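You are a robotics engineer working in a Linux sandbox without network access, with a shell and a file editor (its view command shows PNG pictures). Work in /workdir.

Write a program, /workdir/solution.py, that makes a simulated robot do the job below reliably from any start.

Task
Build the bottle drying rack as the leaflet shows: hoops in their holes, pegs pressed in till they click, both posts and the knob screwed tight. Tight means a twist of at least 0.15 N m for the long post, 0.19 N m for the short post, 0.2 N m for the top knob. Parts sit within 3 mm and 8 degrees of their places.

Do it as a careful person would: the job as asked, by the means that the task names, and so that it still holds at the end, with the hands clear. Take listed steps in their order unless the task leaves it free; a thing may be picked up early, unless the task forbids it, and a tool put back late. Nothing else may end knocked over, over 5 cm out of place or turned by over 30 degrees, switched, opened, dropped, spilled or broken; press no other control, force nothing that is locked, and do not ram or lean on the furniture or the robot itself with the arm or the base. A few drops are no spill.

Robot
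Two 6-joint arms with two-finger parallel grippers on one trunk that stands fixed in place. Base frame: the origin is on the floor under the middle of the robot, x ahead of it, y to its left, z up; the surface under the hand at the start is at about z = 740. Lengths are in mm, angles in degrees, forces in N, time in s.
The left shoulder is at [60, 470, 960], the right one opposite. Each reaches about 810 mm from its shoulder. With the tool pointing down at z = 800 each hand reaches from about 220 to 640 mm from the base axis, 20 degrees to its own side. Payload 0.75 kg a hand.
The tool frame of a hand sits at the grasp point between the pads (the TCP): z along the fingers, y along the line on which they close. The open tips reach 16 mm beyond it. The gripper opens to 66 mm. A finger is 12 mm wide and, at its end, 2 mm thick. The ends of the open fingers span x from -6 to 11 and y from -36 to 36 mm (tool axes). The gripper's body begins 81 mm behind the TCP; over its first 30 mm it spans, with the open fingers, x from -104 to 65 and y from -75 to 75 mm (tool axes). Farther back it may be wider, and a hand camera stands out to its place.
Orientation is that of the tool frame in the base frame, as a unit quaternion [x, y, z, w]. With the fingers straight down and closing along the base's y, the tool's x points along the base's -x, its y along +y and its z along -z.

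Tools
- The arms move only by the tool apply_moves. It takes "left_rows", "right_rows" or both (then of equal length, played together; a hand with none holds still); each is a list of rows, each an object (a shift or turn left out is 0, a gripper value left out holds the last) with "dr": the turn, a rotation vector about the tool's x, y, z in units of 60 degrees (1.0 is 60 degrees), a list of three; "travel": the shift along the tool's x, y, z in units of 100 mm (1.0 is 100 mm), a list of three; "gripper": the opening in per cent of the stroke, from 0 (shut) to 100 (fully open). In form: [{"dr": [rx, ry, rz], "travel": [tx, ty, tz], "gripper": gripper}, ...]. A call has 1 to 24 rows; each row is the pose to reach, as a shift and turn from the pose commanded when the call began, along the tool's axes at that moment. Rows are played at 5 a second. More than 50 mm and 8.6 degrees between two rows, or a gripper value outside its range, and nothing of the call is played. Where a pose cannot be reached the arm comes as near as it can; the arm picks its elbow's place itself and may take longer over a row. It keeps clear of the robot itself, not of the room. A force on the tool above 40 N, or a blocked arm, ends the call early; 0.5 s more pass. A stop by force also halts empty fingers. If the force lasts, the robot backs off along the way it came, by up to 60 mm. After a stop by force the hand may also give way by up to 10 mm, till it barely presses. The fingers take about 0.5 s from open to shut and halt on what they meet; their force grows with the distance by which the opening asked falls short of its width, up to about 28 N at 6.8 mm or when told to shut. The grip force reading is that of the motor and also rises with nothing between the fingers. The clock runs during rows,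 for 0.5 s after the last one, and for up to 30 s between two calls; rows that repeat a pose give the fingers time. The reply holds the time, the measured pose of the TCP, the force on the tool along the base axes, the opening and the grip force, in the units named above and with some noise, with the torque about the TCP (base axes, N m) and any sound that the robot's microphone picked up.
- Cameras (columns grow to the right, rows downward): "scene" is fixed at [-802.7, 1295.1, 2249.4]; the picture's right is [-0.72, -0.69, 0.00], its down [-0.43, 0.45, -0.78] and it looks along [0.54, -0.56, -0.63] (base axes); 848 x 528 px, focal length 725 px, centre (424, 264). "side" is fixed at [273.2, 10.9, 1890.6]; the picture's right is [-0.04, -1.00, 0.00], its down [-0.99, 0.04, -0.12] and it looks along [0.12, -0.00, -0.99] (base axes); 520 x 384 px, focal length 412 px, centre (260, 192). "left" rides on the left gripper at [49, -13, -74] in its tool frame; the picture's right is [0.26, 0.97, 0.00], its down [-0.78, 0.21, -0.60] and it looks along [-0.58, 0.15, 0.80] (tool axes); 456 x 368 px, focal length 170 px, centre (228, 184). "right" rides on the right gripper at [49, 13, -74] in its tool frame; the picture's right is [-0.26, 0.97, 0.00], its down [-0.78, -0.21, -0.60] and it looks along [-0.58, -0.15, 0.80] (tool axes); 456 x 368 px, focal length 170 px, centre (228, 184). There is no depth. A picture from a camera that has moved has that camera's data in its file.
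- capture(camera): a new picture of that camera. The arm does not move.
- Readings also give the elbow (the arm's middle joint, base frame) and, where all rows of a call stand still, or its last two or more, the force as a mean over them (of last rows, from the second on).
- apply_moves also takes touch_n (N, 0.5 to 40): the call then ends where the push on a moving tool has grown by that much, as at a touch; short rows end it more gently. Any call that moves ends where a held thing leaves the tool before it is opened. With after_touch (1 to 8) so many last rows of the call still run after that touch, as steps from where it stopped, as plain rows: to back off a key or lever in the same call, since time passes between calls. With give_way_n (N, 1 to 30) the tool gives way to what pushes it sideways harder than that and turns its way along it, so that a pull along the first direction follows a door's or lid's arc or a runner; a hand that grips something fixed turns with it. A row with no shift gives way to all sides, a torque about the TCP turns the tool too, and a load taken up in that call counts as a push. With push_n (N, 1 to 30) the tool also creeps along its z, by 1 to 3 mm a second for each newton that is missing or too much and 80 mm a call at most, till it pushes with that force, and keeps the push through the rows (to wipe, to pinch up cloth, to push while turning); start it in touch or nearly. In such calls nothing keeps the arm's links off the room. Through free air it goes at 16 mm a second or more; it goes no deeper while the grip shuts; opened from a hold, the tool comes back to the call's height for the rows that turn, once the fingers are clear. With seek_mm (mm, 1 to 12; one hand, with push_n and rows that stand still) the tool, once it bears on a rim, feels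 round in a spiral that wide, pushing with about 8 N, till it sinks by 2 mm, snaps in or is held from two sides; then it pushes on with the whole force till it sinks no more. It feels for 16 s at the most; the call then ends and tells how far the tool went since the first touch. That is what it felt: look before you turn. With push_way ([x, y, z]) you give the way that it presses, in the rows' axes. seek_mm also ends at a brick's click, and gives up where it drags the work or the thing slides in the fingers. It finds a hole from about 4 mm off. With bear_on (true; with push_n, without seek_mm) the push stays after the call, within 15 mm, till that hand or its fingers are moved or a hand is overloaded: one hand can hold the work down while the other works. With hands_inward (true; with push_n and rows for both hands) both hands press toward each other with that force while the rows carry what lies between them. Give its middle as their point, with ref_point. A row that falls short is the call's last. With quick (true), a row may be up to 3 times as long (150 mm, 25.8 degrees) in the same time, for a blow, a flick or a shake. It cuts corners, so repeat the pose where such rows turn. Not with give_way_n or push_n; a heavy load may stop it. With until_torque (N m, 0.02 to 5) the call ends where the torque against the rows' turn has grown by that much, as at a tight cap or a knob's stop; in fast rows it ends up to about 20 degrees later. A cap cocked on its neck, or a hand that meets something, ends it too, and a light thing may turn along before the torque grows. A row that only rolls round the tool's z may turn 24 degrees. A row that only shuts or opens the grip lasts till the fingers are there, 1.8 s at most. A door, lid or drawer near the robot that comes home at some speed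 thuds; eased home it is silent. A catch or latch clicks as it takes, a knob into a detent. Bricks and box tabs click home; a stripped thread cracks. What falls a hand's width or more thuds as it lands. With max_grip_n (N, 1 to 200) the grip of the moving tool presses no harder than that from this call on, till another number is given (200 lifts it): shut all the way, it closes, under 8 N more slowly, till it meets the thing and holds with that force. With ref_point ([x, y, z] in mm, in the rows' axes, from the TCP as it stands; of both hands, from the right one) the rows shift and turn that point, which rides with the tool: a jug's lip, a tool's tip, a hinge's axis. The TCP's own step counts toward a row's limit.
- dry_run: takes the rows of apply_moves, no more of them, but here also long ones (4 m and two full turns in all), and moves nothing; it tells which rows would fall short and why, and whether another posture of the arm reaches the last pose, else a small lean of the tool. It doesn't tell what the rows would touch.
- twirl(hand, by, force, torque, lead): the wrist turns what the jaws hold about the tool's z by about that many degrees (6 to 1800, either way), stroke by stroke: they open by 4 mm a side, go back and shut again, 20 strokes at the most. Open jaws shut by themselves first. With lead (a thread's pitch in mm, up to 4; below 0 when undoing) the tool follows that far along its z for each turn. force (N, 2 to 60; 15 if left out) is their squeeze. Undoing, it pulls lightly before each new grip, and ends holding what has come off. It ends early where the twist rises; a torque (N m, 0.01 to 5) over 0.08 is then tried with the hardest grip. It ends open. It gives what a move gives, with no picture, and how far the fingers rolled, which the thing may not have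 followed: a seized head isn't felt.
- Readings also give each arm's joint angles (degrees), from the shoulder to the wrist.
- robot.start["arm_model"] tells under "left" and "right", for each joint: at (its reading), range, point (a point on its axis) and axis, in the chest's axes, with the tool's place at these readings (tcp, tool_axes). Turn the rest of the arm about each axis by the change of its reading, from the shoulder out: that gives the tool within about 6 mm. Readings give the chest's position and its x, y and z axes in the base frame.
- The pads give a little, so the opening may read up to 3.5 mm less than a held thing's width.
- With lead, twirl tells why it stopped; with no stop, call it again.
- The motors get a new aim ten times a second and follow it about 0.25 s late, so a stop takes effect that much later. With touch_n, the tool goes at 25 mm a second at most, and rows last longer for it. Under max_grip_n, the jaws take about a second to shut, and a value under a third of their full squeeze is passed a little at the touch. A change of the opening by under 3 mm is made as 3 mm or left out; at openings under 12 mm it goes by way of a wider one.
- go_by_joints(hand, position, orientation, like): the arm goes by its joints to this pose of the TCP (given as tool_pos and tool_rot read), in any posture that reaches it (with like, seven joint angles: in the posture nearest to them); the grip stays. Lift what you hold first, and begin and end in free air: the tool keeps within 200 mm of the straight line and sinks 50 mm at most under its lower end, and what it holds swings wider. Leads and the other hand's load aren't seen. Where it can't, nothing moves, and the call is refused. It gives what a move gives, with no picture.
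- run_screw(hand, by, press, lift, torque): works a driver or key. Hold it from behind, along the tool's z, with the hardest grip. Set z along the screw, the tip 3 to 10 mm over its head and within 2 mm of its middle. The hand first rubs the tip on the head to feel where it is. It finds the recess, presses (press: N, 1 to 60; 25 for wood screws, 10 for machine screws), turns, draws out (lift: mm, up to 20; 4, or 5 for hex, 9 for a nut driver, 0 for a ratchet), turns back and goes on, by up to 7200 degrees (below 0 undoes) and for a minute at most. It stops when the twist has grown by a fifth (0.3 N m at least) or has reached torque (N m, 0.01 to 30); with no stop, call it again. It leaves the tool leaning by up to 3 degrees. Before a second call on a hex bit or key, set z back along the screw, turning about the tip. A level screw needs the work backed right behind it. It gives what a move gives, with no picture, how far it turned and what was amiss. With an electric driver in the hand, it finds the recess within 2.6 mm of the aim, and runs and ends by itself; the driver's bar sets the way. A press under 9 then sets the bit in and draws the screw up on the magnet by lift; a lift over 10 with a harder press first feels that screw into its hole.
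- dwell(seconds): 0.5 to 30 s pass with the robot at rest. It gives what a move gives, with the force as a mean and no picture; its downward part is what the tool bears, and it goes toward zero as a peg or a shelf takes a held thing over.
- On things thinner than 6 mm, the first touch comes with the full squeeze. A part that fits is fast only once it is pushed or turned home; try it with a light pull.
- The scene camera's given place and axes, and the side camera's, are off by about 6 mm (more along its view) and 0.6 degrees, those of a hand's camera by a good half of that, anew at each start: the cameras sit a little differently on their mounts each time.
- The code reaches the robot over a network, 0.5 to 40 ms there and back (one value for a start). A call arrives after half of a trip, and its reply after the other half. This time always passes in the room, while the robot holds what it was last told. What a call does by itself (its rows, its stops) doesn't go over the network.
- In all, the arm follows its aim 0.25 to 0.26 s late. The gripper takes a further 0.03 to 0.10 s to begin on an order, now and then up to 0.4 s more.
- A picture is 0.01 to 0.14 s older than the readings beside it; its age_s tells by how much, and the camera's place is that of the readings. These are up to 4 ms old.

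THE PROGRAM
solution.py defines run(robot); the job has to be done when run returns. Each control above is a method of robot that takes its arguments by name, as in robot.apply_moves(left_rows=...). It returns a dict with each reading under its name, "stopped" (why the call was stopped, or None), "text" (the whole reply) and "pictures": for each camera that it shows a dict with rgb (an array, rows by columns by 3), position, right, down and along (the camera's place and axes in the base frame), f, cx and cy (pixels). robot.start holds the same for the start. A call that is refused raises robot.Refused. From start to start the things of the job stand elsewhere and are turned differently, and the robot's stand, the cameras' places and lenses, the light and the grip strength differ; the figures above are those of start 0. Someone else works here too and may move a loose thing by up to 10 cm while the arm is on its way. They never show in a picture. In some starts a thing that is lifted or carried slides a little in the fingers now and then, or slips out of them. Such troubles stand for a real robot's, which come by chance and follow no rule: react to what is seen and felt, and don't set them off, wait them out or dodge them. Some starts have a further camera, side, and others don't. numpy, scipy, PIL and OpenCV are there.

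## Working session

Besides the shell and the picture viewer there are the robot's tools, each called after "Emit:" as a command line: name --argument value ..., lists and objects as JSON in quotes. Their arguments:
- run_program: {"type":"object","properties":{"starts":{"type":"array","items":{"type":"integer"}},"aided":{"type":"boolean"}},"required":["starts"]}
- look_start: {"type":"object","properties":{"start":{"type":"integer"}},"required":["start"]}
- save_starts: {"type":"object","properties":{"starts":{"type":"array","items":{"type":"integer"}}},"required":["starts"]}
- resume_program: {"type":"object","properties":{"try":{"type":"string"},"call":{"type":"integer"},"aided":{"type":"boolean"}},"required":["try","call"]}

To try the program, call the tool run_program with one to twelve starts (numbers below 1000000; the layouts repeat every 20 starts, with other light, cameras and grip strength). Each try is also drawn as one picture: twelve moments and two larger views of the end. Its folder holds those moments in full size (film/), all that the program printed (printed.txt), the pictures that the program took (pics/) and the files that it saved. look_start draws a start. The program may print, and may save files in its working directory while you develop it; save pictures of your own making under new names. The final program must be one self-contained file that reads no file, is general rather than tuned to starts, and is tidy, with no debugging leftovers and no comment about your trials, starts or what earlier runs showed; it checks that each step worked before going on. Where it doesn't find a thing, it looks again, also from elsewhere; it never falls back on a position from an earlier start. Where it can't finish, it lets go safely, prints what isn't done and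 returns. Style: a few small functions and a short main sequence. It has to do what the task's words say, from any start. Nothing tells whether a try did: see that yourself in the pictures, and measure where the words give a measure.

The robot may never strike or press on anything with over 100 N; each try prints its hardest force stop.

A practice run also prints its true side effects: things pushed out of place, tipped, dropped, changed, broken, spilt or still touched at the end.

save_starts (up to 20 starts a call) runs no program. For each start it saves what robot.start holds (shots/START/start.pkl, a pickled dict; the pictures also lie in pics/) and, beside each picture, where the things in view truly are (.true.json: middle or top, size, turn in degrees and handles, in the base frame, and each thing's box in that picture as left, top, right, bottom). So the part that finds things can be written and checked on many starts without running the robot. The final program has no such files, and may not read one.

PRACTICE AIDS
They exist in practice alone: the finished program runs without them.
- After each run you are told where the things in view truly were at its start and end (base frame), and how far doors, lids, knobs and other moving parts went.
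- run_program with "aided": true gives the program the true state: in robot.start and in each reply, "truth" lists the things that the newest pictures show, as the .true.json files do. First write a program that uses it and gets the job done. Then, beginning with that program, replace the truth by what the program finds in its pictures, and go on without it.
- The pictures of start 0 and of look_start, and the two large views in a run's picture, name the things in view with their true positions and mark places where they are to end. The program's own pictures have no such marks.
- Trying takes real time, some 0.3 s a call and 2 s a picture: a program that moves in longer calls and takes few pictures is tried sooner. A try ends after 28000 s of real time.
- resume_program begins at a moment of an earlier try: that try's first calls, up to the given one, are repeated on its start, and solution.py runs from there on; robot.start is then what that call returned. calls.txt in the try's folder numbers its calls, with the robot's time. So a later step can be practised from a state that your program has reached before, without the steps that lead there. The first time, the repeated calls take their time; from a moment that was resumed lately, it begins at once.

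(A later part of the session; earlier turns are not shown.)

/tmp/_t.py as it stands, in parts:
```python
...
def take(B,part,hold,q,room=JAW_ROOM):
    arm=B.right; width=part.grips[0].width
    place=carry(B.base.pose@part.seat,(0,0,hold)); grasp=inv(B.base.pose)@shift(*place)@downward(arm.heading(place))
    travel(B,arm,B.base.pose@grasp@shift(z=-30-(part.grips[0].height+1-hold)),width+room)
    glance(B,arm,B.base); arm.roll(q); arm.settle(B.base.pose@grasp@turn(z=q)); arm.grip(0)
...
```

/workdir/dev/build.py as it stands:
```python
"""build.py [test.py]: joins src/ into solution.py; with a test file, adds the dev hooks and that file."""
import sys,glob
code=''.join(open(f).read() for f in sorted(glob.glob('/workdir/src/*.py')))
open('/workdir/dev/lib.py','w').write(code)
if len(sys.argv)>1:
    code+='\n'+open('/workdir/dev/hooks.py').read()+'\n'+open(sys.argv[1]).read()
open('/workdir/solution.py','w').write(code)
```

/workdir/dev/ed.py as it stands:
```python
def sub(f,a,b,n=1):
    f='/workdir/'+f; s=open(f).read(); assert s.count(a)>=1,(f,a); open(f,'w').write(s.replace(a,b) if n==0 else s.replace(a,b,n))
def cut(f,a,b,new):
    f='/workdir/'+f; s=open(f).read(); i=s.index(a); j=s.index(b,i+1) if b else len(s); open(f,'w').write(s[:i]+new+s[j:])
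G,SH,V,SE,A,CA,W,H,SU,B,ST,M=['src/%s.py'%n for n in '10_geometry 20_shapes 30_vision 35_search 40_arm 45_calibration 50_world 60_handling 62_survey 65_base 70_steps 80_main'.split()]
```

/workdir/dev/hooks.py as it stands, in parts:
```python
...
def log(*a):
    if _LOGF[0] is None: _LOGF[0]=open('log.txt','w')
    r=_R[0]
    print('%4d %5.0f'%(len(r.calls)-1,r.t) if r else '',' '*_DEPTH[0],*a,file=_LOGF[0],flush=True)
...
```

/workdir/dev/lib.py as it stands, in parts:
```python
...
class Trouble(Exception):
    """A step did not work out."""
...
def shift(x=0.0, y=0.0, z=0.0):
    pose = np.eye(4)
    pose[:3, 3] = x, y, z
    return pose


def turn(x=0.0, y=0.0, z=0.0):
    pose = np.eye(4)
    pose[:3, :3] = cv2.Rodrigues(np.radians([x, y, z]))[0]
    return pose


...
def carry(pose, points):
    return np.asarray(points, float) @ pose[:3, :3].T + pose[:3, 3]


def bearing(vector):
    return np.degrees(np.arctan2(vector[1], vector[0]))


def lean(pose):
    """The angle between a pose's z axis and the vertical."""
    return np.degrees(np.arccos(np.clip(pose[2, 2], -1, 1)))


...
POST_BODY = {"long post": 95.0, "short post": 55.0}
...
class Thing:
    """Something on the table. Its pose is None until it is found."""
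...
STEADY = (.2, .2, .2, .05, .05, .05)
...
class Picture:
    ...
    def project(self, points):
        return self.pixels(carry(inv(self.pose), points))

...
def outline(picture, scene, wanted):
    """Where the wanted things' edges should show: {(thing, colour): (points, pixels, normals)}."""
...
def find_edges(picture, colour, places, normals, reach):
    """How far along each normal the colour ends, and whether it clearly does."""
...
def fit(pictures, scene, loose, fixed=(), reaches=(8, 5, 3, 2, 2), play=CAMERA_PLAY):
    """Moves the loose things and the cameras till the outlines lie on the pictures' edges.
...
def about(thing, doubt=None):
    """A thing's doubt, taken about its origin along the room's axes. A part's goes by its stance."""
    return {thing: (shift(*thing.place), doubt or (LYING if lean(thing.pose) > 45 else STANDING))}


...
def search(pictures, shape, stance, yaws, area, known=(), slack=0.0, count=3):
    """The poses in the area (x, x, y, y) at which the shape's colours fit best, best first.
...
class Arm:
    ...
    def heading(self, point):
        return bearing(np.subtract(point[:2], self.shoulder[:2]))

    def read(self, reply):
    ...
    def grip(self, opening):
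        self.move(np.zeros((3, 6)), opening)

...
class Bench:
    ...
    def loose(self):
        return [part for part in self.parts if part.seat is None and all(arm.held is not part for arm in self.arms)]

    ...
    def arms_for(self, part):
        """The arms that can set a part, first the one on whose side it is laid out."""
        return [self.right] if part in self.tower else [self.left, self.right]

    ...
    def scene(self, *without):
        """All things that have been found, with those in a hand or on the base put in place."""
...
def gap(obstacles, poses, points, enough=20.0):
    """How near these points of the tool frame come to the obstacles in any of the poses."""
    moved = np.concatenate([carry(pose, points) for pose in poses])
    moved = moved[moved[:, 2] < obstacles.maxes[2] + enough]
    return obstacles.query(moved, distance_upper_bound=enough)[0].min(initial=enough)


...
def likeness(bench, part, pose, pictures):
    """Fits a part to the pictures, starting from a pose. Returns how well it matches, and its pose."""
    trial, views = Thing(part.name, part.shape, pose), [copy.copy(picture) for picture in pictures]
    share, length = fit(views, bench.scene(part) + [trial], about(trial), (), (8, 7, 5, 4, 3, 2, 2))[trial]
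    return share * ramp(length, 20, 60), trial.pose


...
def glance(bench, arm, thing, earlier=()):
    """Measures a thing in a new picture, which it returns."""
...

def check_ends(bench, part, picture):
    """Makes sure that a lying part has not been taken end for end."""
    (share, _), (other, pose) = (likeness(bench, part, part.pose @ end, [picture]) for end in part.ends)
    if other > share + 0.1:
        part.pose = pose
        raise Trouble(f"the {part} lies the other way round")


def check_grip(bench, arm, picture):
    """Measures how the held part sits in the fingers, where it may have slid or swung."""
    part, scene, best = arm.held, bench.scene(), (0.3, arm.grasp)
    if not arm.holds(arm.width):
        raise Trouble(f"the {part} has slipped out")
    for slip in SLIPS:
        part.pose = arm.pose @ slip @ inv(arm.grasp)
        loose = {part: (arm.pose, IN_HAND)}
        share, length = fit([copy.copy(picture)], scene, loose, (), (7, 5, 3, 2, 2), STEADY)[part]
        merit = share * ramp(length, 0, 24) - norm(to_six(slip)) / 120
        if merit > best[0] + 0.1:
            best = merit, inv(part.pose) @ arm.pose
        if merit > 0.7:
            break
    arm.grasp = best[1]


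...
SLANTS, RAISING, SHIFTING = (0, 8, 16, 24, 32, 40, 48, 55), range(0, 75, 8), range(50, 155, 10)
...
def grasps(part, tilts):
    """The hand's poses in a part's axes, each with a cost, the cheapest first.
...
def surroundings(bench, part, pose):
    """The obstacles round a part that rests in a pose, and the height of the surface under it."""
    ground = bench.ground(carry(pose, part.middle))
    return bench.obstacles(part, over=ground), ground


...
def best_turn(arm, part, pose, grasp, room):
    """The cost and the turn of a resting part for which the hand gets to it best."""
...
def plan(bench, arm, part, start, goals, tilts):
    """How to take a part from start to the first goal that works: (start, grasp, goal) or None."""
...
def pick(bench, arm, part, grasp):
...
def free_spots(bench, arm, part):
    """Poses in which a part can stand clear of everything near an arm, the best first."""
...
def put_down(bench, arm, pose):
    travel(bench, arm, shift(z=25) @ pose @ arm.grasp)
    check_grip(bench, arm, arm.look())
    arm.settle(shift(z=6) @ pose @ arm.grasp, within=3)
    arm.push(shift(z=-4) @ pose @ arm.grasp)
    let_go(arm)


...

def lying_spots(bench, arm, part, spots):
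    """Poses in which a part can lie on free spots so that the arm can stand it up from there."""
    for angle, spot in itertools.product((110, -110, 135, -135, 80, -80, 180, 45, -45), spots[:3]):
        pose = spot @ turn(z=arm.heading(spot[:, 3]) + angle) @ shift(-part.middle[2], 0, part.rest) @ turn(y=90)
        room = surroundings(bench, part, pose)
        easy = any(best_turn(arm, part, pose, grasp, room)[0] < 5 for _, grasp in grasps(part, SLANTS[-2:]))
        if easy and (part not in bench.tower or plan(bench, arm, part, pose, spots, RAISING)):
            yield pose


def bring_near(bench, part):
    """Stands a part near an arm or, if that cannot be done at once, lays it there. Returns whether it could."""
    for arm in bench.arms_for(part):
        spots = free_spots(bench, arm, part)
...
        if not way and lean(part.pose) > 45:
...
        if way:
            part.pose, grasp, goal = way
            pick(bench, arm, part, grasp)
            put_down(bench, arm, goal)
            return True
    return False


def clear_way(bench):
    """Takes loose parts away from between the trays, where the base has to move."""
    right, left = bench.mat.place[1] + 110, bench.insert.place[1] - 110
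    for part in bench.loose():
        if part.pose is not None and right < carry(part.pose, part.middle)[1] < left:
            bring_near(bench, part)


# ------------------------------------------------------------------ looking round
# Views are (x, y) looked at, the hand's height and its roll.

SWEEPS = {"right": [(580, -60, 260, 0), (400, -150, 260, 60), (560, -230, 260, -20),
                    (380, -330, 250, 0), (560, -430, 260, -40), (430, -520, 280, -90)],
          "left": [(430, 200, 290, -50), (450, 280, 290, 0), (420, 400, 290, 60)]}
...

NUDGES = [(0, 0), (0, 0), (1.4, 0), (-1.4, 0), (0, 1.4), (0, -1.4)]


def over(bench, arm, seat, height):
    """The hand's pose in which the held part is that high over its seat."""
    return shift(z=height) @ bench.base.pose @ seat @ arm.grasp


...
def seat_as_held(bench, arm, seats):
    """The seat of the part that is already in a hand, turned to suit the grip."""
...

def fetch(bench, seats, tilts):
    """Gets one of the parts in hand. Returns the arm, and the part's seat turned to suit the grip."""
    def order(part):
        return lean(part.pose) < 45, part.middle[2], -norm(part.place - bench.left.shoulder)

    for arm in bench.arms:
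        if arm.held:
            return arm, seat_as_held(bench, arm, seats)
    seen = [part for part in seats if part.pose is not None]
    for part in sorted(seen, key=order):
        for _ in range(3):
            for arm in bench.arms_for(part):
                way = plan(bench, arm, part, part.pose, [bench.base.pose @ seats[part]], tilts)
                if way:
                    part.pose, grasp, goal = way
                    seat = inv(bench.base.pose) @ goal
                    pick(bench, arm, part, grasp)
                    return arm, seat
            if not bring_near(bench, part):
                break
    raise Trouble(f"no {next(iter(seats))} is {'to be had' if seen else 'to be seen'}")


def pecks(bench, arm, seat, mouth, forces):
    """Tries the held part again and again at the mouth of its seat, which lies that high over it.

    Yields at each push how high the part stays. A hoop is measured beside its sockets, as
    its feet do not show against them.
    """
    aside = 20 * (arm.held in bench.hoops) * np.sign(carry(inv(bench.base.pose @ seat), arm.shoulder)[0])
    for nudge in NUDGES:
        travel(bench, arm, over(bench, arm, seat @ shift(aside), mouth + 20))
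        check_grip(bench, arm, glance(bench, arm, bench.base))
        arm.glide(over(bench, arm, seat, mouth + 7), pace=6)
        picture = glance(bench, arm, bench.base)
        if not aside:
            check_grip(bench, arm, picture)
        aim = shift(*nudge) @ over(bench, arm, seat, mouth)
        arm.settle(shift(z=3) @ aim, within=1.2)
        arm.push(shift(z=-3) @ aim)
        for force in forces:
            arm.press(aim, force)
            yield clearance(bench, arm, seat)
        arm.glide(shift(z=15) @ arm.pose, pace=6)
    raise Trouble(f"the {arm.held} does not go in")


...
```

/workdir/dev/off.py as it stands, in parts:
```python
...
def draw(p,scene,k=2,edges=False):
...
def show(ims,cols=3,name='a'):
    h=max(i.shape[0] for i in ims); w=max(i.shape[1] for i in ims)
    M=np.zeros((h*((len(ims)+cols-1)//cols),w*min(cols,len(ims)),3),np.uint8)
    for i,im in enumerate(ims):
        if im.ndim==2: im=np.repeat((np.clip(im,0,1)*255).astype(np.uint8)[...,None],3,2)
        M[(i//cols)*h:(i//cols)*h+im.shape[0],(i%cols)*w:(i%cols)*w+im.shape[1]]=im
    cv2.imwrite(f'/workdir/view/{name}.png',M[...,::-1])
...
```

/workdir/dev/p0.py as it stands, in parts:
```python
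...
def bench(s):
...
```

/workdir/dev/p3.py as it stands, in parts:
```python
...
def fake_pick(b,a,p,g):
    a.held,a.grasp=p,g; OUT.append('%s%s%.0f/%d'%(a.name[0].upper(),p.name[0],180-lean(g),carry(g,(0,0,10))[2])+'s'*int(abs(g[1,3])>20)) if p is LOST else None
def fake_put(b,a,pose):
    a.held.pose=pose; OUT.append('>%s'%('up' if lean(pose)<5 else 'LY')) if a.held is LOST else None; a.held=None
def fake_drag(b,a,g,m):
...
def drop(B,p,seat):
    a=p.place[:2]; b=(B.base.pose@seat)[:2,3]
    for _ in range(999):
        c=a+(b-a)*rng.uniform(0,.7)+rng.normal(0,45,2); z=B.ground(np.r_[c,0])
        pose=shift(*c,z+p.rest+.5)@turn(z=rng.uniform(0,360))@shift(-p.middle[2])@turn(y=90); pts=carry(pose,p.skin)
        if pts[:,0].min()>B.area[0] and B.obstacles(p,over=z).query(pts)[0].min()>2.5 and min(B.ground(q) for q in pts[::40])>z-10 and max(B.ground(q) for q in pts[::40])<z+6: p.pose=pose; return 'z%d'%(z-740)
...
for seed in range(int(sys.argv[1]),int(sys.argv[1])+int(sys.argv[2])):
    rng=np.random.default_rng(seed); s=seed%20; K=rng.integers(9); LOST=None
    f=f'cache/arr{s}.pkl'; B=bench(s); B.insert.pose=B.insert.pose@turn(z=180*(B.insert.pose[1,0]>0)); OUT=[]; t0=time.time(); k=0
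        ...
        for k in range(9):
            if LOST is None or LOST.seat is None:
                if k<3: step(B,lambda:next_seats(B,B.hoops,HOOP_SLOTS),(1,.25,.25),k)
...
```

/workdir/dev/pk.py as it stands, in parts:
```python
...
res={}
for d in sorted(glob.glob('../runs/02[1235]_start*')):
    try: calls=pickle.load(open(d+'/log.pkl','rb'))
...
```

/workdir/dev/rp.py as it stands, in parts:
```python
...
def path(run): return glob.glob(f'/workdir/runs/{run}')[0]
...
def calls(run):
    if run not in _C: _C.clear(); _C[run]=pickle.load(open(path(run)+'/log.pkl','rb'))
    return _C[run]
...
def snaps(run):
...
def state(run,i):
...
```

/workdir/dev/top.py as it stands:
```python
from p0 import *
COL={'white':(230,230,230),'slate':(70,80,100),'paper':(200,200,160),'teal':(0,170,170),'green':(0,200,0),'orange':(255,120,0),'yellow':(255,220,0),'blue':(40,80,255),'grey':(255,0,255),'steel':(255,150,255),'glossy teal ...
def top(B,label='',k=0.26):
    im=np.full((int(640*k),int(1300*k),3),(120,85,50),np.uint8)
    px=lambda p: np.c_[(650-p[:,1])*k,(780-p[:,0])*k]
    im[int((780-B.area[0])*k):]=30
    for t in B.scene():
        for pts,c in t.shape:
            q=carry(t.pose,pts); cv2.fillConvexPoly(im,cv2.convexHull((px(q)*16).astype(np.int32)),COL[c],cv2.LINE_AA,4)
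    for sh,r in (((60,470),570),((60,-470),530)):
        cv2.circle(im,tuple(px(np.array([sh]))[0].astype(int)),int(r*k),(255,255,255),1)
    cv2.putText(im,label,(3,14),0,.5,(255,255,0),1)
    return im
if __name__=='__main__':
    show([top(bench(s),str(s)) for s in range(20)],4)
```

```bash
cd /workdir; awk '$1>=235 && $1<=272' runs/025_start213/log.txt | cut -c1-140; echo; awk '$1>=392 && $1<=450' runs/025_start212/log.txt | cut -c1-200; echo;  awk '$1>=510 && $1<=560' runs/025_start219/log.txt | cut -c1-200; echo; awk '$1>=50 && $1<=100' runs/025_start211/log.txt | cut -c1-200;  awk '$1>=466 && $1<=560' runs/025_start211/log.txt | cut -c1-200
```

```text
 235   400   pick -> F [ 0.2  0.1 -2.4] T 0.01 open 11.2 
 235   400   pecks green peg
 237   404   glance rack base 0.97/188 d[-0.1 -0.9 -0.   0.1]
 237   404   check_grip -> ('green peg 0.92/97 d[-1.2  1.7  0.8  0.4]', 'slid', array([-2.1,  0.1,  0.8]), '0') 
 239   406   glance rack base 0.97/190 d[-0.1  0.4 -0.1  0.1]
 239   406   check_grip -> ('green peg 0.84/96 d[-0.7  0.5  0.1  0.1]', 'slid', array([-0.9, -0.2,  0.1]), '0') 
 244   412   push foot [ 0.9  1.6 15.1]
 245   414   push -> foot [ 1.7  0.9 12.8]F [0.1 1.9 5. ] T 0.07 open 11.2 
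 246   415   press -> 4 foot [ 2.1  0.2 12.8]F [-1.3  4.7  5. ] T 0.08 open 11.2 
 247   416   press -> 7 foot [ 2.3  0.3 12.7]F [ 1.1 -1.2 10.2] T -0.01 open 11.2 
 248   417   press -> 10 foot [ 1.9  0.2 12.7]F [ 1.2 -0.3 11.2] T 0.05 open 11.2 
 251   421   glance rack base 0.98/191 d[0.2 0.  0.  0. ]
 251   421   check_grip -> ('green peg 0.95/99 d[ 2.3 -0.7  0.   0.9]', 'slid', array([2. , 1.3, 0. ]), '1') 
 253   423   glance rack base 0.98/192 d[-0.7 -0.   0.   0.2]
 253   423   check_grip -> ('green peg 0.86/95 d[-0.4  0.6  0.1  0.1]', 'slid', array([-0.7,  0.1,  0.1]), '0') 
 256   427  TROUBLE in press_peg the left hand is held up
 256   427  recover 1
 262   441  recover -> ok 
 262   441   pecks green peg
 264   445   glance rack base 0.96/244 d[-0.2 -0.7  0.1  0.1]
 264   445   check_grip -> ('green peg 0.81/91 d[ 1.2 -1.9 -2.2  0.9]', 'slid', array([ 1.8, -1.3, -2.2]), '1') 
 266   447   glance rack base 0.83/287 d[-0.1 -0.1 -0.1  0. ]
 266   447   check_grip -> ('green peg 0.72/47 d[-28.2  14.   -6.9  13.1]', 'slid', array([2.4, 0.4, 0.2]), '1') 
 271   456   push foot [-3.1  2.  14. ]
 272   457   push -> foot [ 1.1 -2.9 12.2]F [ 4.3 -5.3  3.6] T 0.03 open 11.2 

 392   629   push -> foot [-0.6 -0.4 20.9]F [ 0.6 -0.1  1.1] T -0.01 open 31.1 
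 393   630   press -> 4 foot [-1.3 -0.2 15.7]F [-2.5 -2.4 -1.1] T 0.00 open 31.1 
 393   630   push foot [-1.3 -0.2 15.7]
 394   633   push -> foot [-0.2  0.3  0. ]F [-1.7 -0.3  8. ] T -0.01 open 31.1 
 398   638   glance rack base 0.84/344 d[-0.3  0.2 -0.1  0. ]
 398   638   misfit -> ('yellow crown', np.float64(105.00000000000003), (array([-0.8,  0.6,  0.1,  0.2,  0.3,  0.2]), 'mid -0.7'), '0.95/233', [('y', 0.0)]) 
 398   638  set_crown -> ok 
 398   638  screw_on short post
 398   638    plan -> none 
 398   638     pick ('right', 'short post', array([ 575.5, -493.7,  754.7,    0.1,   90.3]), 'tilt 64', array([-4.,  0., 49.]))
 401   646      glance short post 0.03/134 d[11.4 -3.7  1.4  0.4]
 401   646     TROUBLE in pick the short post is not where it was seen
 401   646  recover 1
 434   702    hunt -> ('short post', '0.72', array([ 620., -568.,  752.,  118.,   85.]), [([591.0, -539.0, 753.0], -155.0, 90)]) 
 434   702   locate_parts -> [('short post', array([ 620., -568.,  752.,  118.,   85.]))] base [ 330.1   18.3  740.2 -112.     0.2] cpu4
 434   702  recover -> ok cpu5
 434   702  screw_on short post
 434   702    plan -> none 
 434   702     pick ('right', 'short post', array([ 620.2, -568.4,  751.6,  118. ,   85. ]), 'tilt 64', array([ 0.,  0., 47.]))
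 437   714      glance short post 0.92/140 d[-5.5 -1.6  3.3  6. ]
 439   716      glance short post 0.93/291 d[-0.1 -0.   0.1  2.5]
 444   723      push 
 445   725      push -> F [-2.   1.9 18.8] T 0.08 open 41.2 
 445   725      grip ('tips', array([745.8, 743.7]))
 447   728     pick -> F [ 1.7  0.7 -2. ] T 0.01 open 24.4 
 447   728     put_down [ 482.  -326.5  745.   135.     0. ]
 450   735      check_grip -> ('short post 0.94/132 d[0.1 0.5 0.1 0.6]', 'slid', array([ 0.3, -0.4,  0.1]), '1') 

 510   804   push -> foot [ 0.4 -0.1  0.5]F [0.6 0.6 6.1] T 0.05 open 31.0 
 514   808   glance rack base 0.83/422 d[-0.   0.   0.1  0.1]
 514   808   misfit -> ('blue crown', np.float64(105.00000000000003), (array([-0.5, -0.8,  0.5,  0.1,  0.6,  0. ]), 'mid -0.5'), '0.93/178', [('y', -2.0), ('b', 0.0)]) 
 514   808  set_crown -> ok 
 514   808  screw_on top knob
 514   808    pick ('right', 'top knob', array([ 460.9, -548.5,  739.4,  -13.3,    0. ]), 'tilt 0', array([ 0.,  0., 29.]))
 517   816     glance top knob 0.00/63 d[0. 0. 0. 0.]
 517   816    TROUBLE in pick the top knob is not where it was seen
 517   816  recover 1
 549   870   locate_parts -> [] base [ 424.7    3.3  740.  -125.4    0.4] 
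 549   870  recover -> ok 
 549   870  screw_on top knob
 549   870    pick ('right', 'top knob', array([ 400. , -529.3,  739.5,  -31.4,    0. ]), 'tilt 0', array([ 0.,  0., 29.]))
 551   876     glance top knob 0.97/65 d[-1.  -0.2 -0.   0.4]
 553   878     glance top knob 0.99/136 d[ 0.2  0.2 -0.1  0.6]
 554   880     grip ('tips', array([751.6, 751.6]))
 556   883    pick -> F [-0.5 -0.5 -2.6] T 0.01 open 30.8 
 556   883    pecks top knob
 559   893    glance rack base 0.78/428 d[-1.5  0.  -0.1  0.2]
 559   893    check_grip -> ('top knob 0.96/50 d[-0.7  0.9  1.4  0.5]', 'slid', array([1.2, 0.2, 1.4]), '0') 

  53    94    hunt -> ('short post', '0.77', array([580.,  12., 750., -99.,  87.]), [([563.0, -27.0, 753.0], -108.0, 90)]) cpu5
  53    94   locate_parts -> [('short post', array([580.,  12., 750., -99.,  87.]))] base [409.9  88.9 740.  -88.4   0. ] cpu15
  53    94  survey -> ok cpu20
  53    94  count_parts -> ok 
  53    94    pick ('right', 'short post', array([580.4,  11.6, 750.1, -99.3,  87.2]), 'tilt 48', array([-7.,  0., 53.]))
  55   117     glance short post 0.84/93 d[-1.6  1.   3.1  3.9]
  55   117    TROUBLE in pick the short post lies the other way round
  55   117  recover 1
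  88   174   locate_parts -> [('short post', array([562., -41., 752., -92.,  86.]))] base [410.4  88.9 739.9 -88.3   0.1] cpu7
  88   174  recover -> ok cpu8
  88   174    plan -> none 
  88   174    pick ('right', 'short post', array([562.2, -41.1, 751.9,  87.7,  86.2]), 'tilt 120', array([-8.,  0.,  7.]))
  90   190     glance short post 0.88/66 d[ 0.2  2.3 -0.5  2.3]
  92   192     glance short post 0.86/141 d[-0.5 -0.6  0.5  0.5]
  93   194     push 
  94   195     push -> F [-1.4 -1.7  7.8] T -0.01 open 41.6 
  94   195     grip ('tips', array([744.7, 743.9]))
  96   198    pick -> F [ 3.6  2.5 -3. ] T 0.03 open 24.4 
  96   198    put_down [ 537.9 -454.4  753.   115.    90. ]
  98   204     check_grip -> ('short post 0.86/42 d[-0.6  0.9  0.1  0.3]', 'slid', array([-0.1,  0.1,  1.1]), '0') 
 100   207     push 
 467   794      glance short post 0.67/131 d[ 2.3 -1.   2.5  1.2]
 469   796      glance short post 0.67/269 d[ 0.2  0.  -0.5  1.4]
 471   799      push 
 472   800      push -> F [-3.5 -1.   0.3] T 0.03 open 41.6 
 472   800      grip ('tips', array([747.3, 749.7]))
 474   804        !! [] stopped in row 5 (right hand): the held thing left the tool; the commanded pose is now the measured one
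 474   804       TROUBLE in move the right arm stopped in row 5 (right hand): the held thing left the tool; the commanded pose is now the measured one
 474   804  recover 1
 507   861   locate_parts -> [('short post', array([ 547., -453.,  757.,   -9.,   92.]))] base [335.7  61.3 739.6 -99.3   0.1] 
 507   861  recover -> ok 
 507   861  screw_on short post
 507   861    plan -> none 
 507   861     pick ('right', 'short post', array([ 547.2, -453.3,  757.4, -143.6,   92.4]), 'tilt 64', array([-4.,  0., 49.]))
 510   872      glance short post 0.68/133 d[-0.1  0.7 -2.1  1.9]
 510   872     TROUBLE in pick the short post lies the other way round
 510   872  recover 2
 543   930   locate_parts -> [('short post', array([ 524., -403.,  754.,   19.,   91.]))] base [335.6  61.  739.8 -99.3   0.1] 
 543   930  recover -> ok 
 543   930  screw_on short post
 543   930    plan -> none 
 543   930     pick ('right', 'short post', array([ 524.2, -403.4,  754. ,   50.9,   91.3]), 'tilt 48', array([-4.,  0., 50.]))
 545   938      glance short post 0.82/121 d[-1.8  2.3 -4.2  1.9]
 547   940      glance short post 0.82/266 d[ 0.8 -1.2  2.3  3.1]
 548   942      push 
 549   944      push -> F [-5.1 -3.1 11.7] T 0.04 open 42.8 
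 549   944      grip ('tips', array([748.6, 745.4]))
 551   947     pick -> F [ 6.2 -1.7 -2.8] T 0.02 open 24.8 
 551   947     put_down [ 466.  -208.6  745.   135.     0. ]
 554   955      check_grip -> ('short post 0.94/132 d[ 1.5 -0.7  0.8  1.2]', 'slid', array([-1.5, -0.5,  0.8]), '1') 
 555   957      push foot [ 106.7 -159.  -102.2]
 556   959      push -> foot [ 111.2 -158.5 -108.3]F [-5.  -1.9  3.9] T -0.01 open 24.4 
 559   963     put_down -> done 
 559   963    bring_near -> ('short post', True) 
 559   963    pick ('right', 'short post', array([ 469.3, -207.4,  744.6,   30.2,    0.6]), 'tilt 0', array([ 0.,  0., 47.]))
```

```bash
cd /workdir/dev; sed -i "s/pick \\\\('(\\\\w+)'/pick \\\\('(left|right)'/; s/02\[1235\]/02[235]/" pk.py; python3 pk.py; cat rp.py off.py | head -70; ls ../runs/025_start211/pics | head -5
```

```text
hoop 75 mean [0.83 0.11] sd [0.96 0.74] tries [ 0 64  9  0  1  0  0  0  0  0  0  0  0  0  1]
[(1.4, -0.6, 4, 7, 't47'), (3.4, -0.3, 14, 36, '216')]
peg 144 mean [0.14 0.02] sd [0.81 0.53] tries [  0 132  10   2]
[(0.3, 3.2, 3, 38, '200'), (0.3, 0.5, 3, 17, '213')]
crown 38 mean [0.57 0.13] sd [0.58 0.49] tries [ 0 37  1]
[]
"""replays a run with its own code and keeps the state at each capture; state(run, call) gives it in today's lib"""
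from off import *
import os,types
def path(run): return glob.glob(f'/workdir/runs/{run}')[0]
_C={}
def calls(run):
    if run not in _C: _C.clear(); _C[run]=pickle.load(open(path(run)+'/log.pkl','rb'))
    return _C[run]
def snap(B):
    T=[B.base,B.leaflet,B.mat,B.insert,*B.parts]
    return dict(poses=[t.pose for t in T],seats=[p.seat for p in B.parts],area=B.area,arms={a.name:(a.offsets,a.mount,a.cast,B.parts.index(a.held) if a.held else None,a.grasp) for a in (B.left,B.right)})
def snaps(run):
    f=path(run)+'/snaps.pkl'
    if not os.path.exists(f):
        C=calls(run); M=types.ModuleType('m'); os.chdir('/tmp'); exec(open(path(run)+'/solution.py').read(),M.__dict__); S={}; box=[]
        init=M.Bench.__init__
        def keep(s,r): init(s,r); box.append(s)
        M.Bench.__init__=keep; M.Rec.save=lambda s:None
        class R:
            start=C[0][2]; Refused=KeyError; i=0
            def __getattr__(s,n):
                def g(**k):
                    s.i+=1; assert C[s.i][0]==n
                    if n=='capture': S[s.i]=snap(box[0])
                    return C[s.i][2]
                return g
        M.run(R()); pickle.dump(S,open(f,'wb'))
    return pickle.load(open(f,'rb'))
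def state(run,i):
    C=calls(run); s=snaps(run)[i]
    class R: start=C[0][2]
    B=Bench(R); B.area=s['area']
    for t,p in zip([B.base,B.leaflet,B.mat,B.insert,*B.parts],s['poses']): t.pose=p
    for p,seat in zip(B.parts,s['seats']):
        if seat is not None: p.seat=seat; p.carrier=p if p in B.hoops else B.base
    for a in B.arms:
        a.offsets,a.mount,a.cast,h,a.grasp=s['arms'][a.name]; a.held=None if h is None else B.parts[h]; a.width=a.held and a.held.width(a.grasp); a.read(next(c[2] for c in C[i::-1] if a.name+'_tool_pos' in c[2]))
    a=B.left if C[i][1]['camera']=='left' else B.right
    p=Picture(C[i][2]['pictures'][a.name],a); p.n=i; p.truth=C[i][2].get('truth')
    return B,a,p
"""offline helpers"""
import sys,pickle,time,glob; sys.path.insert(0,'/workdir/dev')
from lib import *
import lib
np.set_printoptions(precision=1,suppress=True,linewidth=200)
def load(run):
    C=pickle.load(open(glob.glob(f'/workdir/runs/{run}*/log.pkl')[0] if not run.endswith('.pkl') else run,'rb'))
    class R: start=C[0][2]
    global B; B=lib.B=Bench(R); A={'left':B.left,'right':B.right}; P=[]; truth={}
    for i,(n,k,r) in enumerate(C):
        if 'left_tool_pos' in r:
            for a in A.values(): a.read(r)
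        if n=='capture' and k['camera'] in A:
            a=A[k['camera']]; p=Picture(r['pictures'][a.name],a); p.n=i; p.truth=r.get('truth'); P.append(p)
    return C,A,P
def draw(p,scene,k=2,edges=False):
    im=cv2.resize(p.rgb.astype(np.uint8),None,fx=k,fy=k,interpolation=cv2.INTER_CUBIC)
    for (t,c),(pts,pl,nr) in outline(p,scene,set(scene)).items():
        miss,clear=find_edges(p,c,pl,nr,2)
        for q,m,cl in zip(pl,miss,clear):
            cv2.circle(im,tuple(np.round(((q+.5)*k-.5)*16).astype(int)),10,(255,0,255) if cl and abs(m)<1 else (255,0,0),-1,cv2.LINE_AA,4)
    cs,_=cv2.findContours(cv2.resize(p.blind.astype(np.uint8),None,fx=k,fy=k,interpolation=cv2.INTER_NEAREST),cv2.RETR_LIST,cv2.CHAIN_APPROX_NONE)
    cv2.drawContours(im,cs,-1,(0,255,255),1)
    cv2.putText(im,str(getattr(p,'n','')),(3,14),0,.5,(255,255,0),1)
    return im
def show(ims,cols=3,name='a'):
    h=max(i.shape[0] for i in ims); w=max(i.shape[1] for i in ims)
    M=np.zeros((h*((len(ims)+cols-1)//cols),w*min(cols,len(ims)),3),np.uint8)
    for i,im in enumerate(ims):
        if im.ndim==2: im=np.repeat((np.clip(im,0,1)*255).astype(np.uint8)[...,None],3,2)
000_left.json
000_left.png
000_right.json
000_right.png
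000_scene.json
```

```bash
cd /workdir/dev; cat > x1.py <<'E'
from rp import *
ims=[]
for i in (55,90,467,510):
    B,a,p=state('025_start211',i); part=B.posts[1]
    print(i,[ (t['centre'],t['yaw']) for t in p.truth if 'short post' in t['name']],part.place, carry(part.pose,(0,0,39.5)))
    share,length=fit([p],B.scene(),about(part),(),(7,5,3,2,2),STEADY)[part]
    for end in part.ends:
        s,pose=likeness(B,part,part.pose@end,[p]); print('  ',round(s,2),carry(pose,(0,0,39.5)),pose[:3,3])
        t=Thing('x',part.shape,pose); im=draw(p,B.scene(part)+[t],3); c=p.project(carry(part.pose,(0,0,39.5))).astype(int)*3
        ims.append(im[max(c[1]-170,0):c[1]+170,max(c[0]-190,0):c[0]+190])
show(ims,4)
E
python3 x1.py
```

```text
55 [([563.0, -27.0, 753.0], -108.0)] [580.4  11.6 750.1] [567.2 -25.6 752.1]
   0.81 [566.7 -24.4 752.4] [579.1  13.1 753.2]
   0.94 [575.1  -0.1 752.1] [562.8 -37.6 750.5]
90 [([563.0, -27.0, 753.0], -108.0)] [562.2 -41.1 751.9] [574.8  -3.8 754.5]
   0.86 [574.5  -1.4 752.5] [562.3 -38.9 751.5]
   0.81 [566.6 -25.  752.6] [579.1  12.5 753.1]
467 [([536.0, -442.0, 753.0], -153.0)] [ 541.5 -453.9  753. ] [ 524.7 -418.2  753.1]
   0.66 [ 526.1 -419.4  756.6] [ 543.9 -454.6  754.8]
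   0.76 [ 537.4 -441.2  754.3] [ 519.5 -406.1  756.7]
510 [([539.0, -440.0, 753.0], -155.0)] [ 547.2 -453.3  757.4] [ 530.7 -417.5  755.8]
   0.67 [ 530.5 -416.7  755.1] [ 547.1 -452.5  755.1]
   0.79 [ 540.6 -438.6  754.7] [ 524.  -402.8  754.8]
```

View /workdir/view/a.png

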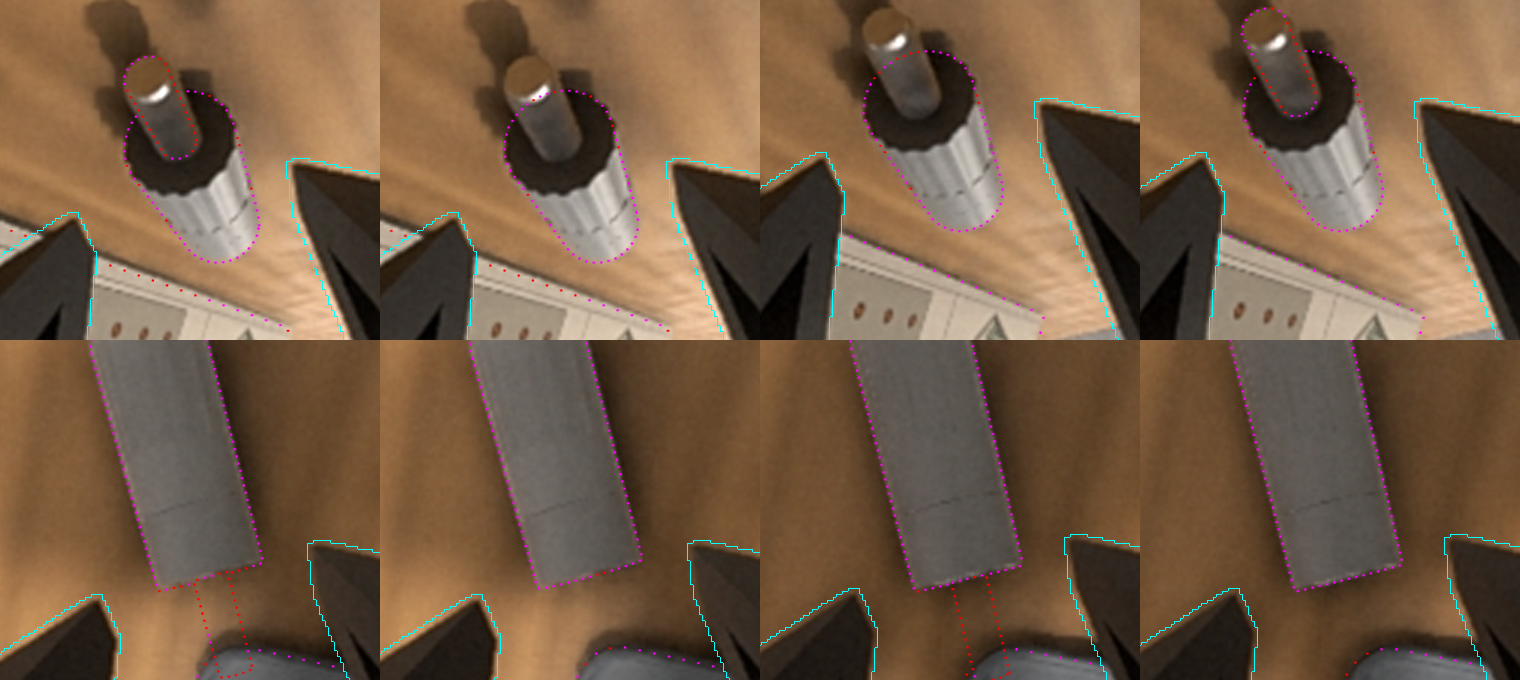

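```bash
cd /workdir/dev; cat > x2.py <<'E'
from rp import *
import re
def support(bench, part, pose, picture):
    trial, view = Thing(part.name, part.shape, pose), copy.copy(picture)
    scene = bench.scene(part) + [trial]
    sh=fit([view], scene, about(trial), (), (8, 7, 5, 4, 3, 2, 2))[trial]
    E=[(find_edges(view, colour, places, normals, 2),np.maximum(1,view.f/norm(pts-view.pose[:3,3],axis=1))) for (_, colour), (pts, places, normals) in outline(view, scene, [trial]).items()]
    h=np.concatenate([c&(abs(m)<l) for (m,c),l in E]) if E else np.zeros(0)
    return sh[0],int(h.sum()),int(len(h)-h.sum()),trial.pose
for d in sorted(glob.glob('../runs/02[1235]_start*'))[int(sys.argv[1])::2]:
    run=d[8:]
    if not os.path.exists(d+'/snaps.pkl'): continue
    for l in open(d+'/log.txt'):
        m=re.search(r"^ *(\d+) .*pick \('(left|right)', '(.*?)', array\(\[(.*?)\]",l)
        if m:
            v=np.array(m[4].split(','),float)
            if v[4]<45: continue
            C=calls(run); i=next(j for j in range(int(m[1])+1,len(C)) if C[j][0]=='capture')
            B,a,p=state(run,i); part=min((q for q in B.loose() if q.name==m[3] and q.pose is not None),key=lambda q:norm(q.place-v[:3]))
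            try:
                a.look=lambda:p; p=glance(B,a,part)
            except Trouble: continue
            T=[t['centre'] for t in p.truth if t['name']==m[3]]; o=[]
            for end in part.ends:
                s,h,ms,pose=support(B,part,part.pose@end,p)
                e=norm(carry(pose,(0,0,(POST_BODY[m[3]]+24)/2))-T[0]) if T and 'post' in m[3] else -1
                o.append((s,h,ms,e))
            print(run[2:].replace('_start',' '),i,m[3],' | '.join('%.2f %d-%d e%.0f'%x for x in o),' => %.0f'%((o[1][1]-.6*o[1][2])-(o[0][1]-.6*o[0][2])),'FLIP'*int(o[0][3]>12),flush=True)
E
(timeout 550 python3 x2.py 0 > p3a.txt & timeout 550 python3 x2.py 1 > p3b.txt; wait); cat p3a.txt p3b.txt | sort -k4,5 | cut -c1-100
```

```text
2 43 486 green peg 0.97 156-3 e-1 | 0.75 121-41 e-1  => -58 
2 46 520 green peg 0.91 146-16 e-1 | 0.76 139-42 e-1  => -23 
2 46 584 green peg 0.97 74-2 e-1 | 0.88 72-10 e-1  => -7 
2 46 600 green peg 0.99 158-1 e-1 | 0.77 129-39 e-1  => -52 
2 47 439 green peg 0.80 127-34 e-1 | 0.98 168-3 e-1  => 60 
2 47 474 green peg 0.98 108-3 e-1 | 0.77 74-25 e-1  => -47 
2 47 490 green peg 1.00 164-0 e-1 | 0.76 138-41 e-1  => -51 
2 51 425 green peg 0.98 160-2 e-1 | 0.88 147-19 e-1  => -23 
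2 51 441 green peg 0.99 147-1 e-1 | 0.77 122-36 e-1  => -46 
2 51 154 hoop 0.94 113-6 e-1 | 0.26 17-45 e-1  => -119 
2 46 152 hoop 0.97 186-5 e-1 | 0.15 30-176 e-1  => -259 
2 51 211 hoop 0.97 123-2 e-1 | 0.15 39-218 e-1  => -214 
2 43 196 hoop 0.98 175-4 e-1 | 0.15 31-163 e-1  => -239 
2 46 136 hoop 0.98 127-3 e-1 | 0.19 8-35 e-1  => -138 
2 45 298 hoop 0.99 184-3 e-1 | 0.19 39-178 e-1  => -250 
2 51 170 hoop 0.99 175-3 e-1 | 0.17 32-163 e-1  => -239 
2 43 180 hoop 1.00 131-0 e-1 | 0.21 16-60 e-1  => -151 
2 45 315 orange peg 0.95 82-4 e-1 | 0.66 61-33 e-1  => -38 
2 45 350 orange peg 0.90 68-9 e-1 | 0.58 50-39 e-1  => -36 
2 45 385 orange peg 0.90 61-6 e-1 | 0.56 40-39 e-1  => -41 
2 49 314 orange peg 0.97 89-3 e-1 | 0.72 54-28 e-1  => -50 
2 49 330 orange peg 0.96 92-6 e-1 | 0.68 73-36 e-1  => -37 
2 47 49 short post 0.87 102-12 e4 | 0.66 73-19 e25  => -33 
2 51 57 short post 0.74 64-20 e14 | 0.70 50-14 e30  => -10 FLIP
3 200 526 short post 0.94 132-6 e8 | 0.64 106-33 e32  => -42 
3 201 525 short post 0.87 116-15 e5 | 0.58 87-39 e28  => -43 
3 202 49 short post 0.90 121-9 e4 | 0.63 97-32 e25  => -38 
3 203 639 short post 0.92 115-8 e2 | 0.66 87-23 e26  => -37 
3 204 352 short post 0.93 125-6 e2 | 0.70 121-39 e24  => -24 
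3 204 367 short post 0.96 134-3 e1 | 0.64 105-31 e23  => -46 
3 205 432 short post 0.90 87-10 e10 | 0.80 54-12 e26  => -34 
3 207 50 short post 0.98 138-2 e4 | 0.65 117-45 e24  => -47 
3 207 504 short post 0.98 139-2 e6 | 0.64 109-32 e29  => -48 
3 208 575 short post 0.97 99-4 e10 | 0.60 96-57 e34  => -35 
3 208 591 short post 0.98 87-2 e9 | 0.93 57-4 e26  => -31 
3 209 426 short post 0.93 119-10 e5 | 0.70 93-22 e20  => -33 
5 210 50 short post 0.94 131-6 e2 | 0.64 105-34 e25  => -43 
5 211 467 short post 0.68 100-31 e25 | 0.75 108-20 e2  => 15 FLIP
5 211 510 short post 0.67 102-32 e25 | 0.79 112-21 e3  => 17 FLIP
5 211 545 short post 0.82 101-19 e4 | 0.72 91-22 e24  => -12 
5 211 55 short post 0.81 77-16 e5 | 0.94 59-4 e29  => -11 
5 211 90 short post 0.86 57-9 e28 | 0.81 79-17 e4  => 17 FLIP
5 212 437 short post 0.89 131-8 e8 | 0.63 110-38 e24  => -39 
5 212 50 short post 0.82 133-15 e4 | 0.68 102-23 e28  => -36 
5 213 421 short post 0.90 109-10 e11 | 0.64 83-25 e34  => -35 
5 214 404 short post 0.89 61-9 e15 | 0.64 67-34 e34  => -9 FLIP
5 214 422 short post 0.82 72-14 e10 | 0.90 51-9 e28  => -18 
5 215 383 short post 0.91 101-8 e4 | 0.84 62-11 e24  => -41 
5 218 368 short post 0.85 102-21 e5 | 0.62 87-33 e23  => -22 
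```

```bash
cd /workdir; cat > dev/e.py <<'E'
from ed import *
cut(H,'def check_ends(','def check_grip(','''def support(bench, part, pose, picture):
    """Fits a part from a pose. Returns how far the matches of its outline outweigh the misses, and its pose."""
    trial, view, total = Thing(part.name, part.shape, pose), copy.copy(picture), 0.0
    scene = bench.scene(part) + [trial]
    fit([view], scene, about(trial), (), (8, 7, 5, 4, 3, 2, 2))
    for (_, colour), (_, places, normals) in outline(view, scene, [trial]).items():
        miss, clear = find_edges(view, colour, places, normals, 2)
        total += np.where(clear & (abs(miss) < 1.5), 1, -0.6).sum()
    return total, trial.pose


def check_ends(bench, part, picture):
    """Makes sure that a lying part has not been taken end for end."""
    (own, _), (other, pose) = (support(bench, part, part.pose @ end, picture) for end in part.ends)
    if other > own + 6:
        part.pose = pose
        raise Trouble(f"the {part} lies the other way round")


''')
cut(H,'def lying_spots(','def clear_way(','''def lying_spots(bench, arm, part, spots):
    """Poses in which a part can lie on free spots so that the arm can stand it up from there."""
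    for angle, spot in itertools.product((110, -110, 135, -135, 80, -80, 180, 45, -45), spots):
        pose = spot @ turn(z=arm.heading(spot[:, 3]) + angle) @ shift(-part.middle[2], 0, part.rest) @ turn(y=90)
        room, outer = surroundings(bench, part, pose), carry(pose, part.skin)[:, :2]
        if (gap(room[0], [pose], part.skin) > 8 and (outer > np.add(bench.area[::2], 20)).all()
                and (outer < np.add(bench.area[1::2], -20)).all()
                and any(best_turn(arm, part, pose, grasp, room)[0] < 5 for _, grasp in grasps(part, SLANTS[-2:]))
                and (part not in bench.tower or plan(bench, arm, part, pose, spots, RAISING))):
            yield pose


def bring_near(bench, part, may_topple=False):
    """Stands a part near an arm or, if that cannot be done at once, lays it there. Returns whether it could."""
    for arm in bench.arms_for(part):
        spots = free_spots(bench, arm, part)
        way = part in bench.tower and plan(bench, arm, part, part.pose, spots, RAISING)
        if not way and (may_topple or lean(part.pose) > 45):
            way = plan(bench, arm, part, part.pose, lying_spots(bench, arm, part, spots), SHIFTING)
        if way:
            part.pose, grasp, goal = way
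            pick(bench, arm, part, grasp)
            put_down(bench, arm, goal)
            return True
    return False


def make_room(bench, part):
    """Moves aside one of the parts that stand round a fallen one, the tall and near first."""
    def distance(other):
        return norm(other.place - carry(part.pose, part.middle)) - other.middle[2]

    standing = [other for other in bench.loose() if other.pose is not None and lean(other.pose) < 45 < lean(part.pose)]
    return any(distance(other) < 60 and bring_near(bench, other, other not in bench.tower)
               for other in sorted(standing, key=distance))


''')
cut(ST,'def fetch(','def pecks(','''def take(bench, part, seat, tilts):
    """Picks a part up so that it can be set, after bringing it near if need be. Returns (arm, seat) or None."""
    for _ in range(3):
        for arm in bench.arms_for(part):
            way = plan(bench, arm, part, part.pose, [bench.base.pose @ seat], tilts)
            if way:
                part.pose, grasp, goal = way
                seat = inv(bench.base.pose) @ goal
                pick(bench, arm, part, grasp)
                return arm, seat
        if not bring_near(bench, part):
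            break
    return None


def fetch(bench, seats, tilts):
    """Gets one of the parts in hand. Returns the arm, and the part's seat turned to suit the grip."""
    def order(part):
        return lean(part.pose) < 45, part.middle[2], -norm(part.place - bench.left.shoulder)

    for arm in bench.arms:
        if arm.held:
            return arm, seat_as_held(bench, arm, seats)
    seen = sorted((part for part in seats if part.pose is not None), key=order)
    for _ in range(6):
        for part in seen:
            taken = take(bench, part, seats[part], tilts)
            if taken:
                return taken
        if not any(make_room(bench, part) for part in seen):
            break
    raise Trouble(f"no {next(iter(seats))} is {'to be had' if seen else 'to be seen'}")


''')
sub(ST,'''NUDGES = [(0, 0), (0, 0), (1.4, 0), (-1.4, 0), (0, 1.4), (0, -1.4)]
''','''# Aims round a seat, along and across the pads. The camera judges depth, which lies along them, least well.
NUDGES = [(0, 0), (.6, 0), (2, 0), (-1.6, 0), (3.4, 0), (0, 1.5), (0, -1.5), (-3, 0)]
''')
sub(ST,'''        aim = shift(*nudge) @ over(bench, arm, seat, mouth)
''','''        aim = over(bench, arm, seat, mouth)
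        aim = shift(*carry(turn(z=bearing(aim[:, 1]) + 90), (*nudge, 0))) @ aim
''')
E
(cd dev; python3 e.py); python3 dev/build.py dev/t0.py; cd dev; cat > p4.py <<'E'
"""dry run: a hoop dropped among the pegs, then all hoops and pegs"""
src=open('p3.py').read()
src=src.replace("c=a+(b-a)*rng.uniform(0,.7)+rng.normal(0,45,2)","c=carry(B.insert.pose,(rng.uniform(-100,100),rng.uniform(-10,130),0))[:2]").replace("K=rng.integers(9)","K=rng.integers(3)")
src=src.replace("if LOST is None or LOST.seat is None:","if 1:").replace(" if p is LOST else None"," if lean(g)<140 else None").replace("if a.held is LOST else None","")
exec(src)
E
(timeout 575 python3 p4.py 0 10 > p3a.txt &  timeout 575 python3 p4.py 10 10 > p3b.txt; wait); cat p3a.txt p3b.txt | cut -c1-230
```

```text
 0 k2 z5 h [549. 428.  63.] Lh48/48 1s
 1 k1 z5 h [531. 461. -62.] Lg90/95 >LY Lg50/94 >LY Lo50/76 >LY Lh80/45s >LY Lh48/46 D D Lo48/76 Lg48/94 Lg48/135 30s
 2 k2 z5 h [ 444.  247. -132.] Lg50/94 >LY Lg60/94 >LY Lo50/76 >LY Lo60/79 >LY Lg80/132 >LY TROUBLE no hoop is to  60s
 3 k2 z5 h [500. 358.  41.] Lg50/94 >LY Lh48/48 D D D D D D D D D D D Lg48/94 22s
 4 k2 z5 h [408. 365. -71.] Lg50/94 >LY Lo50/76 >LY Lg70/94 >LY Lo50/76 >LY Lh55/47 Lo48/76 Lo48/76 Lg48/94 Lg48/94 47s
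 5 k2 z5 h [509. 152. -56.] >up D D D Lg50/94 >LY Lg60/97 >LY Lo50/76 >LY Lh90/45s >LY Lh90/45s >LY Lh90/45s >LY TROUBLE no hoop is to  45s
 6 k1 z5 h [ 520.  223. -117.] Lh55/47 1s
 7 k2 z5 h [532. 237. 168.] Lg50/94 >LY Lh90/25s >LY Lh55/46 D D Lg48/94 13s
 8 k2 z5 h [ 543.  250. -142.] Lg70/94 >LY Lg90/132 >LY Lh110/43s >LY Lh90/45s >LY Lh90/45s >LY TROUBLE no hoop is to  21s
 9 k1 z5 h [552. 228. -50.] Lg50/94 >LY Lo50/76 >LY Lo50/80 >LY Lg50/94 >LY Lh90/45s >LY Lh48/48 D D Lo48/76 Lo55/79 Lg48/94 Lg48/94 79s
10 k2 z5 h [510. 363.  54.] Lg50/94 >LY Lh55/46 Lg48/94 8s
11 k0 z5 h [486. 479.  25.] Lh48/48 0s
12 k1 z5 h [452. 423.  38.] Lg50/94 >LY Lh70/45s >LY Lh55/47 Lg48/94 17s
13 k2 z5 h [502. 238.  94.] Lg50/94 >LY Lg50/94 >LY Lo70/78 >LY Lo70/76 >LY TROUBLE no hoop is to  48s
14 k0 z5 h [ 536.  331. -154.] Lo70/76 >LY Lo50/76 >LY Lg70/94 >LY Lh55/46 D D Lo48/76 Lo48/56 Lg48/94 223s
15 k2 z5 h [460. 295.  16.] Lo50/76 >LY Lh130/23s >LY Lh55/46 Lo48/76 16s
16 k1 z5 h [473. 331. 125.] Lh70/46s >LY Lh90/45s >LY Lh90/45s >LY Lo50/78 >LY TROUBLE no hoop is to  15s
17 k2 z5 h [396. 329. 166.] Lo70/76 >LY Lg60/94 >LY Lo60/54 >LY Lh80/45 >LY Lh55/46 D D Lo48/76 Lo55/79 Lg48/94 27s
18 k2 z5 h [ 472.  270. -128.] Lg60/94 >LY Lh90/45s >LY Lh55/46 Lg48/94 13s
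19 k1 z5 h [453. 238.  22.] D Lh120/42 >LY Lh48/46 3s
```

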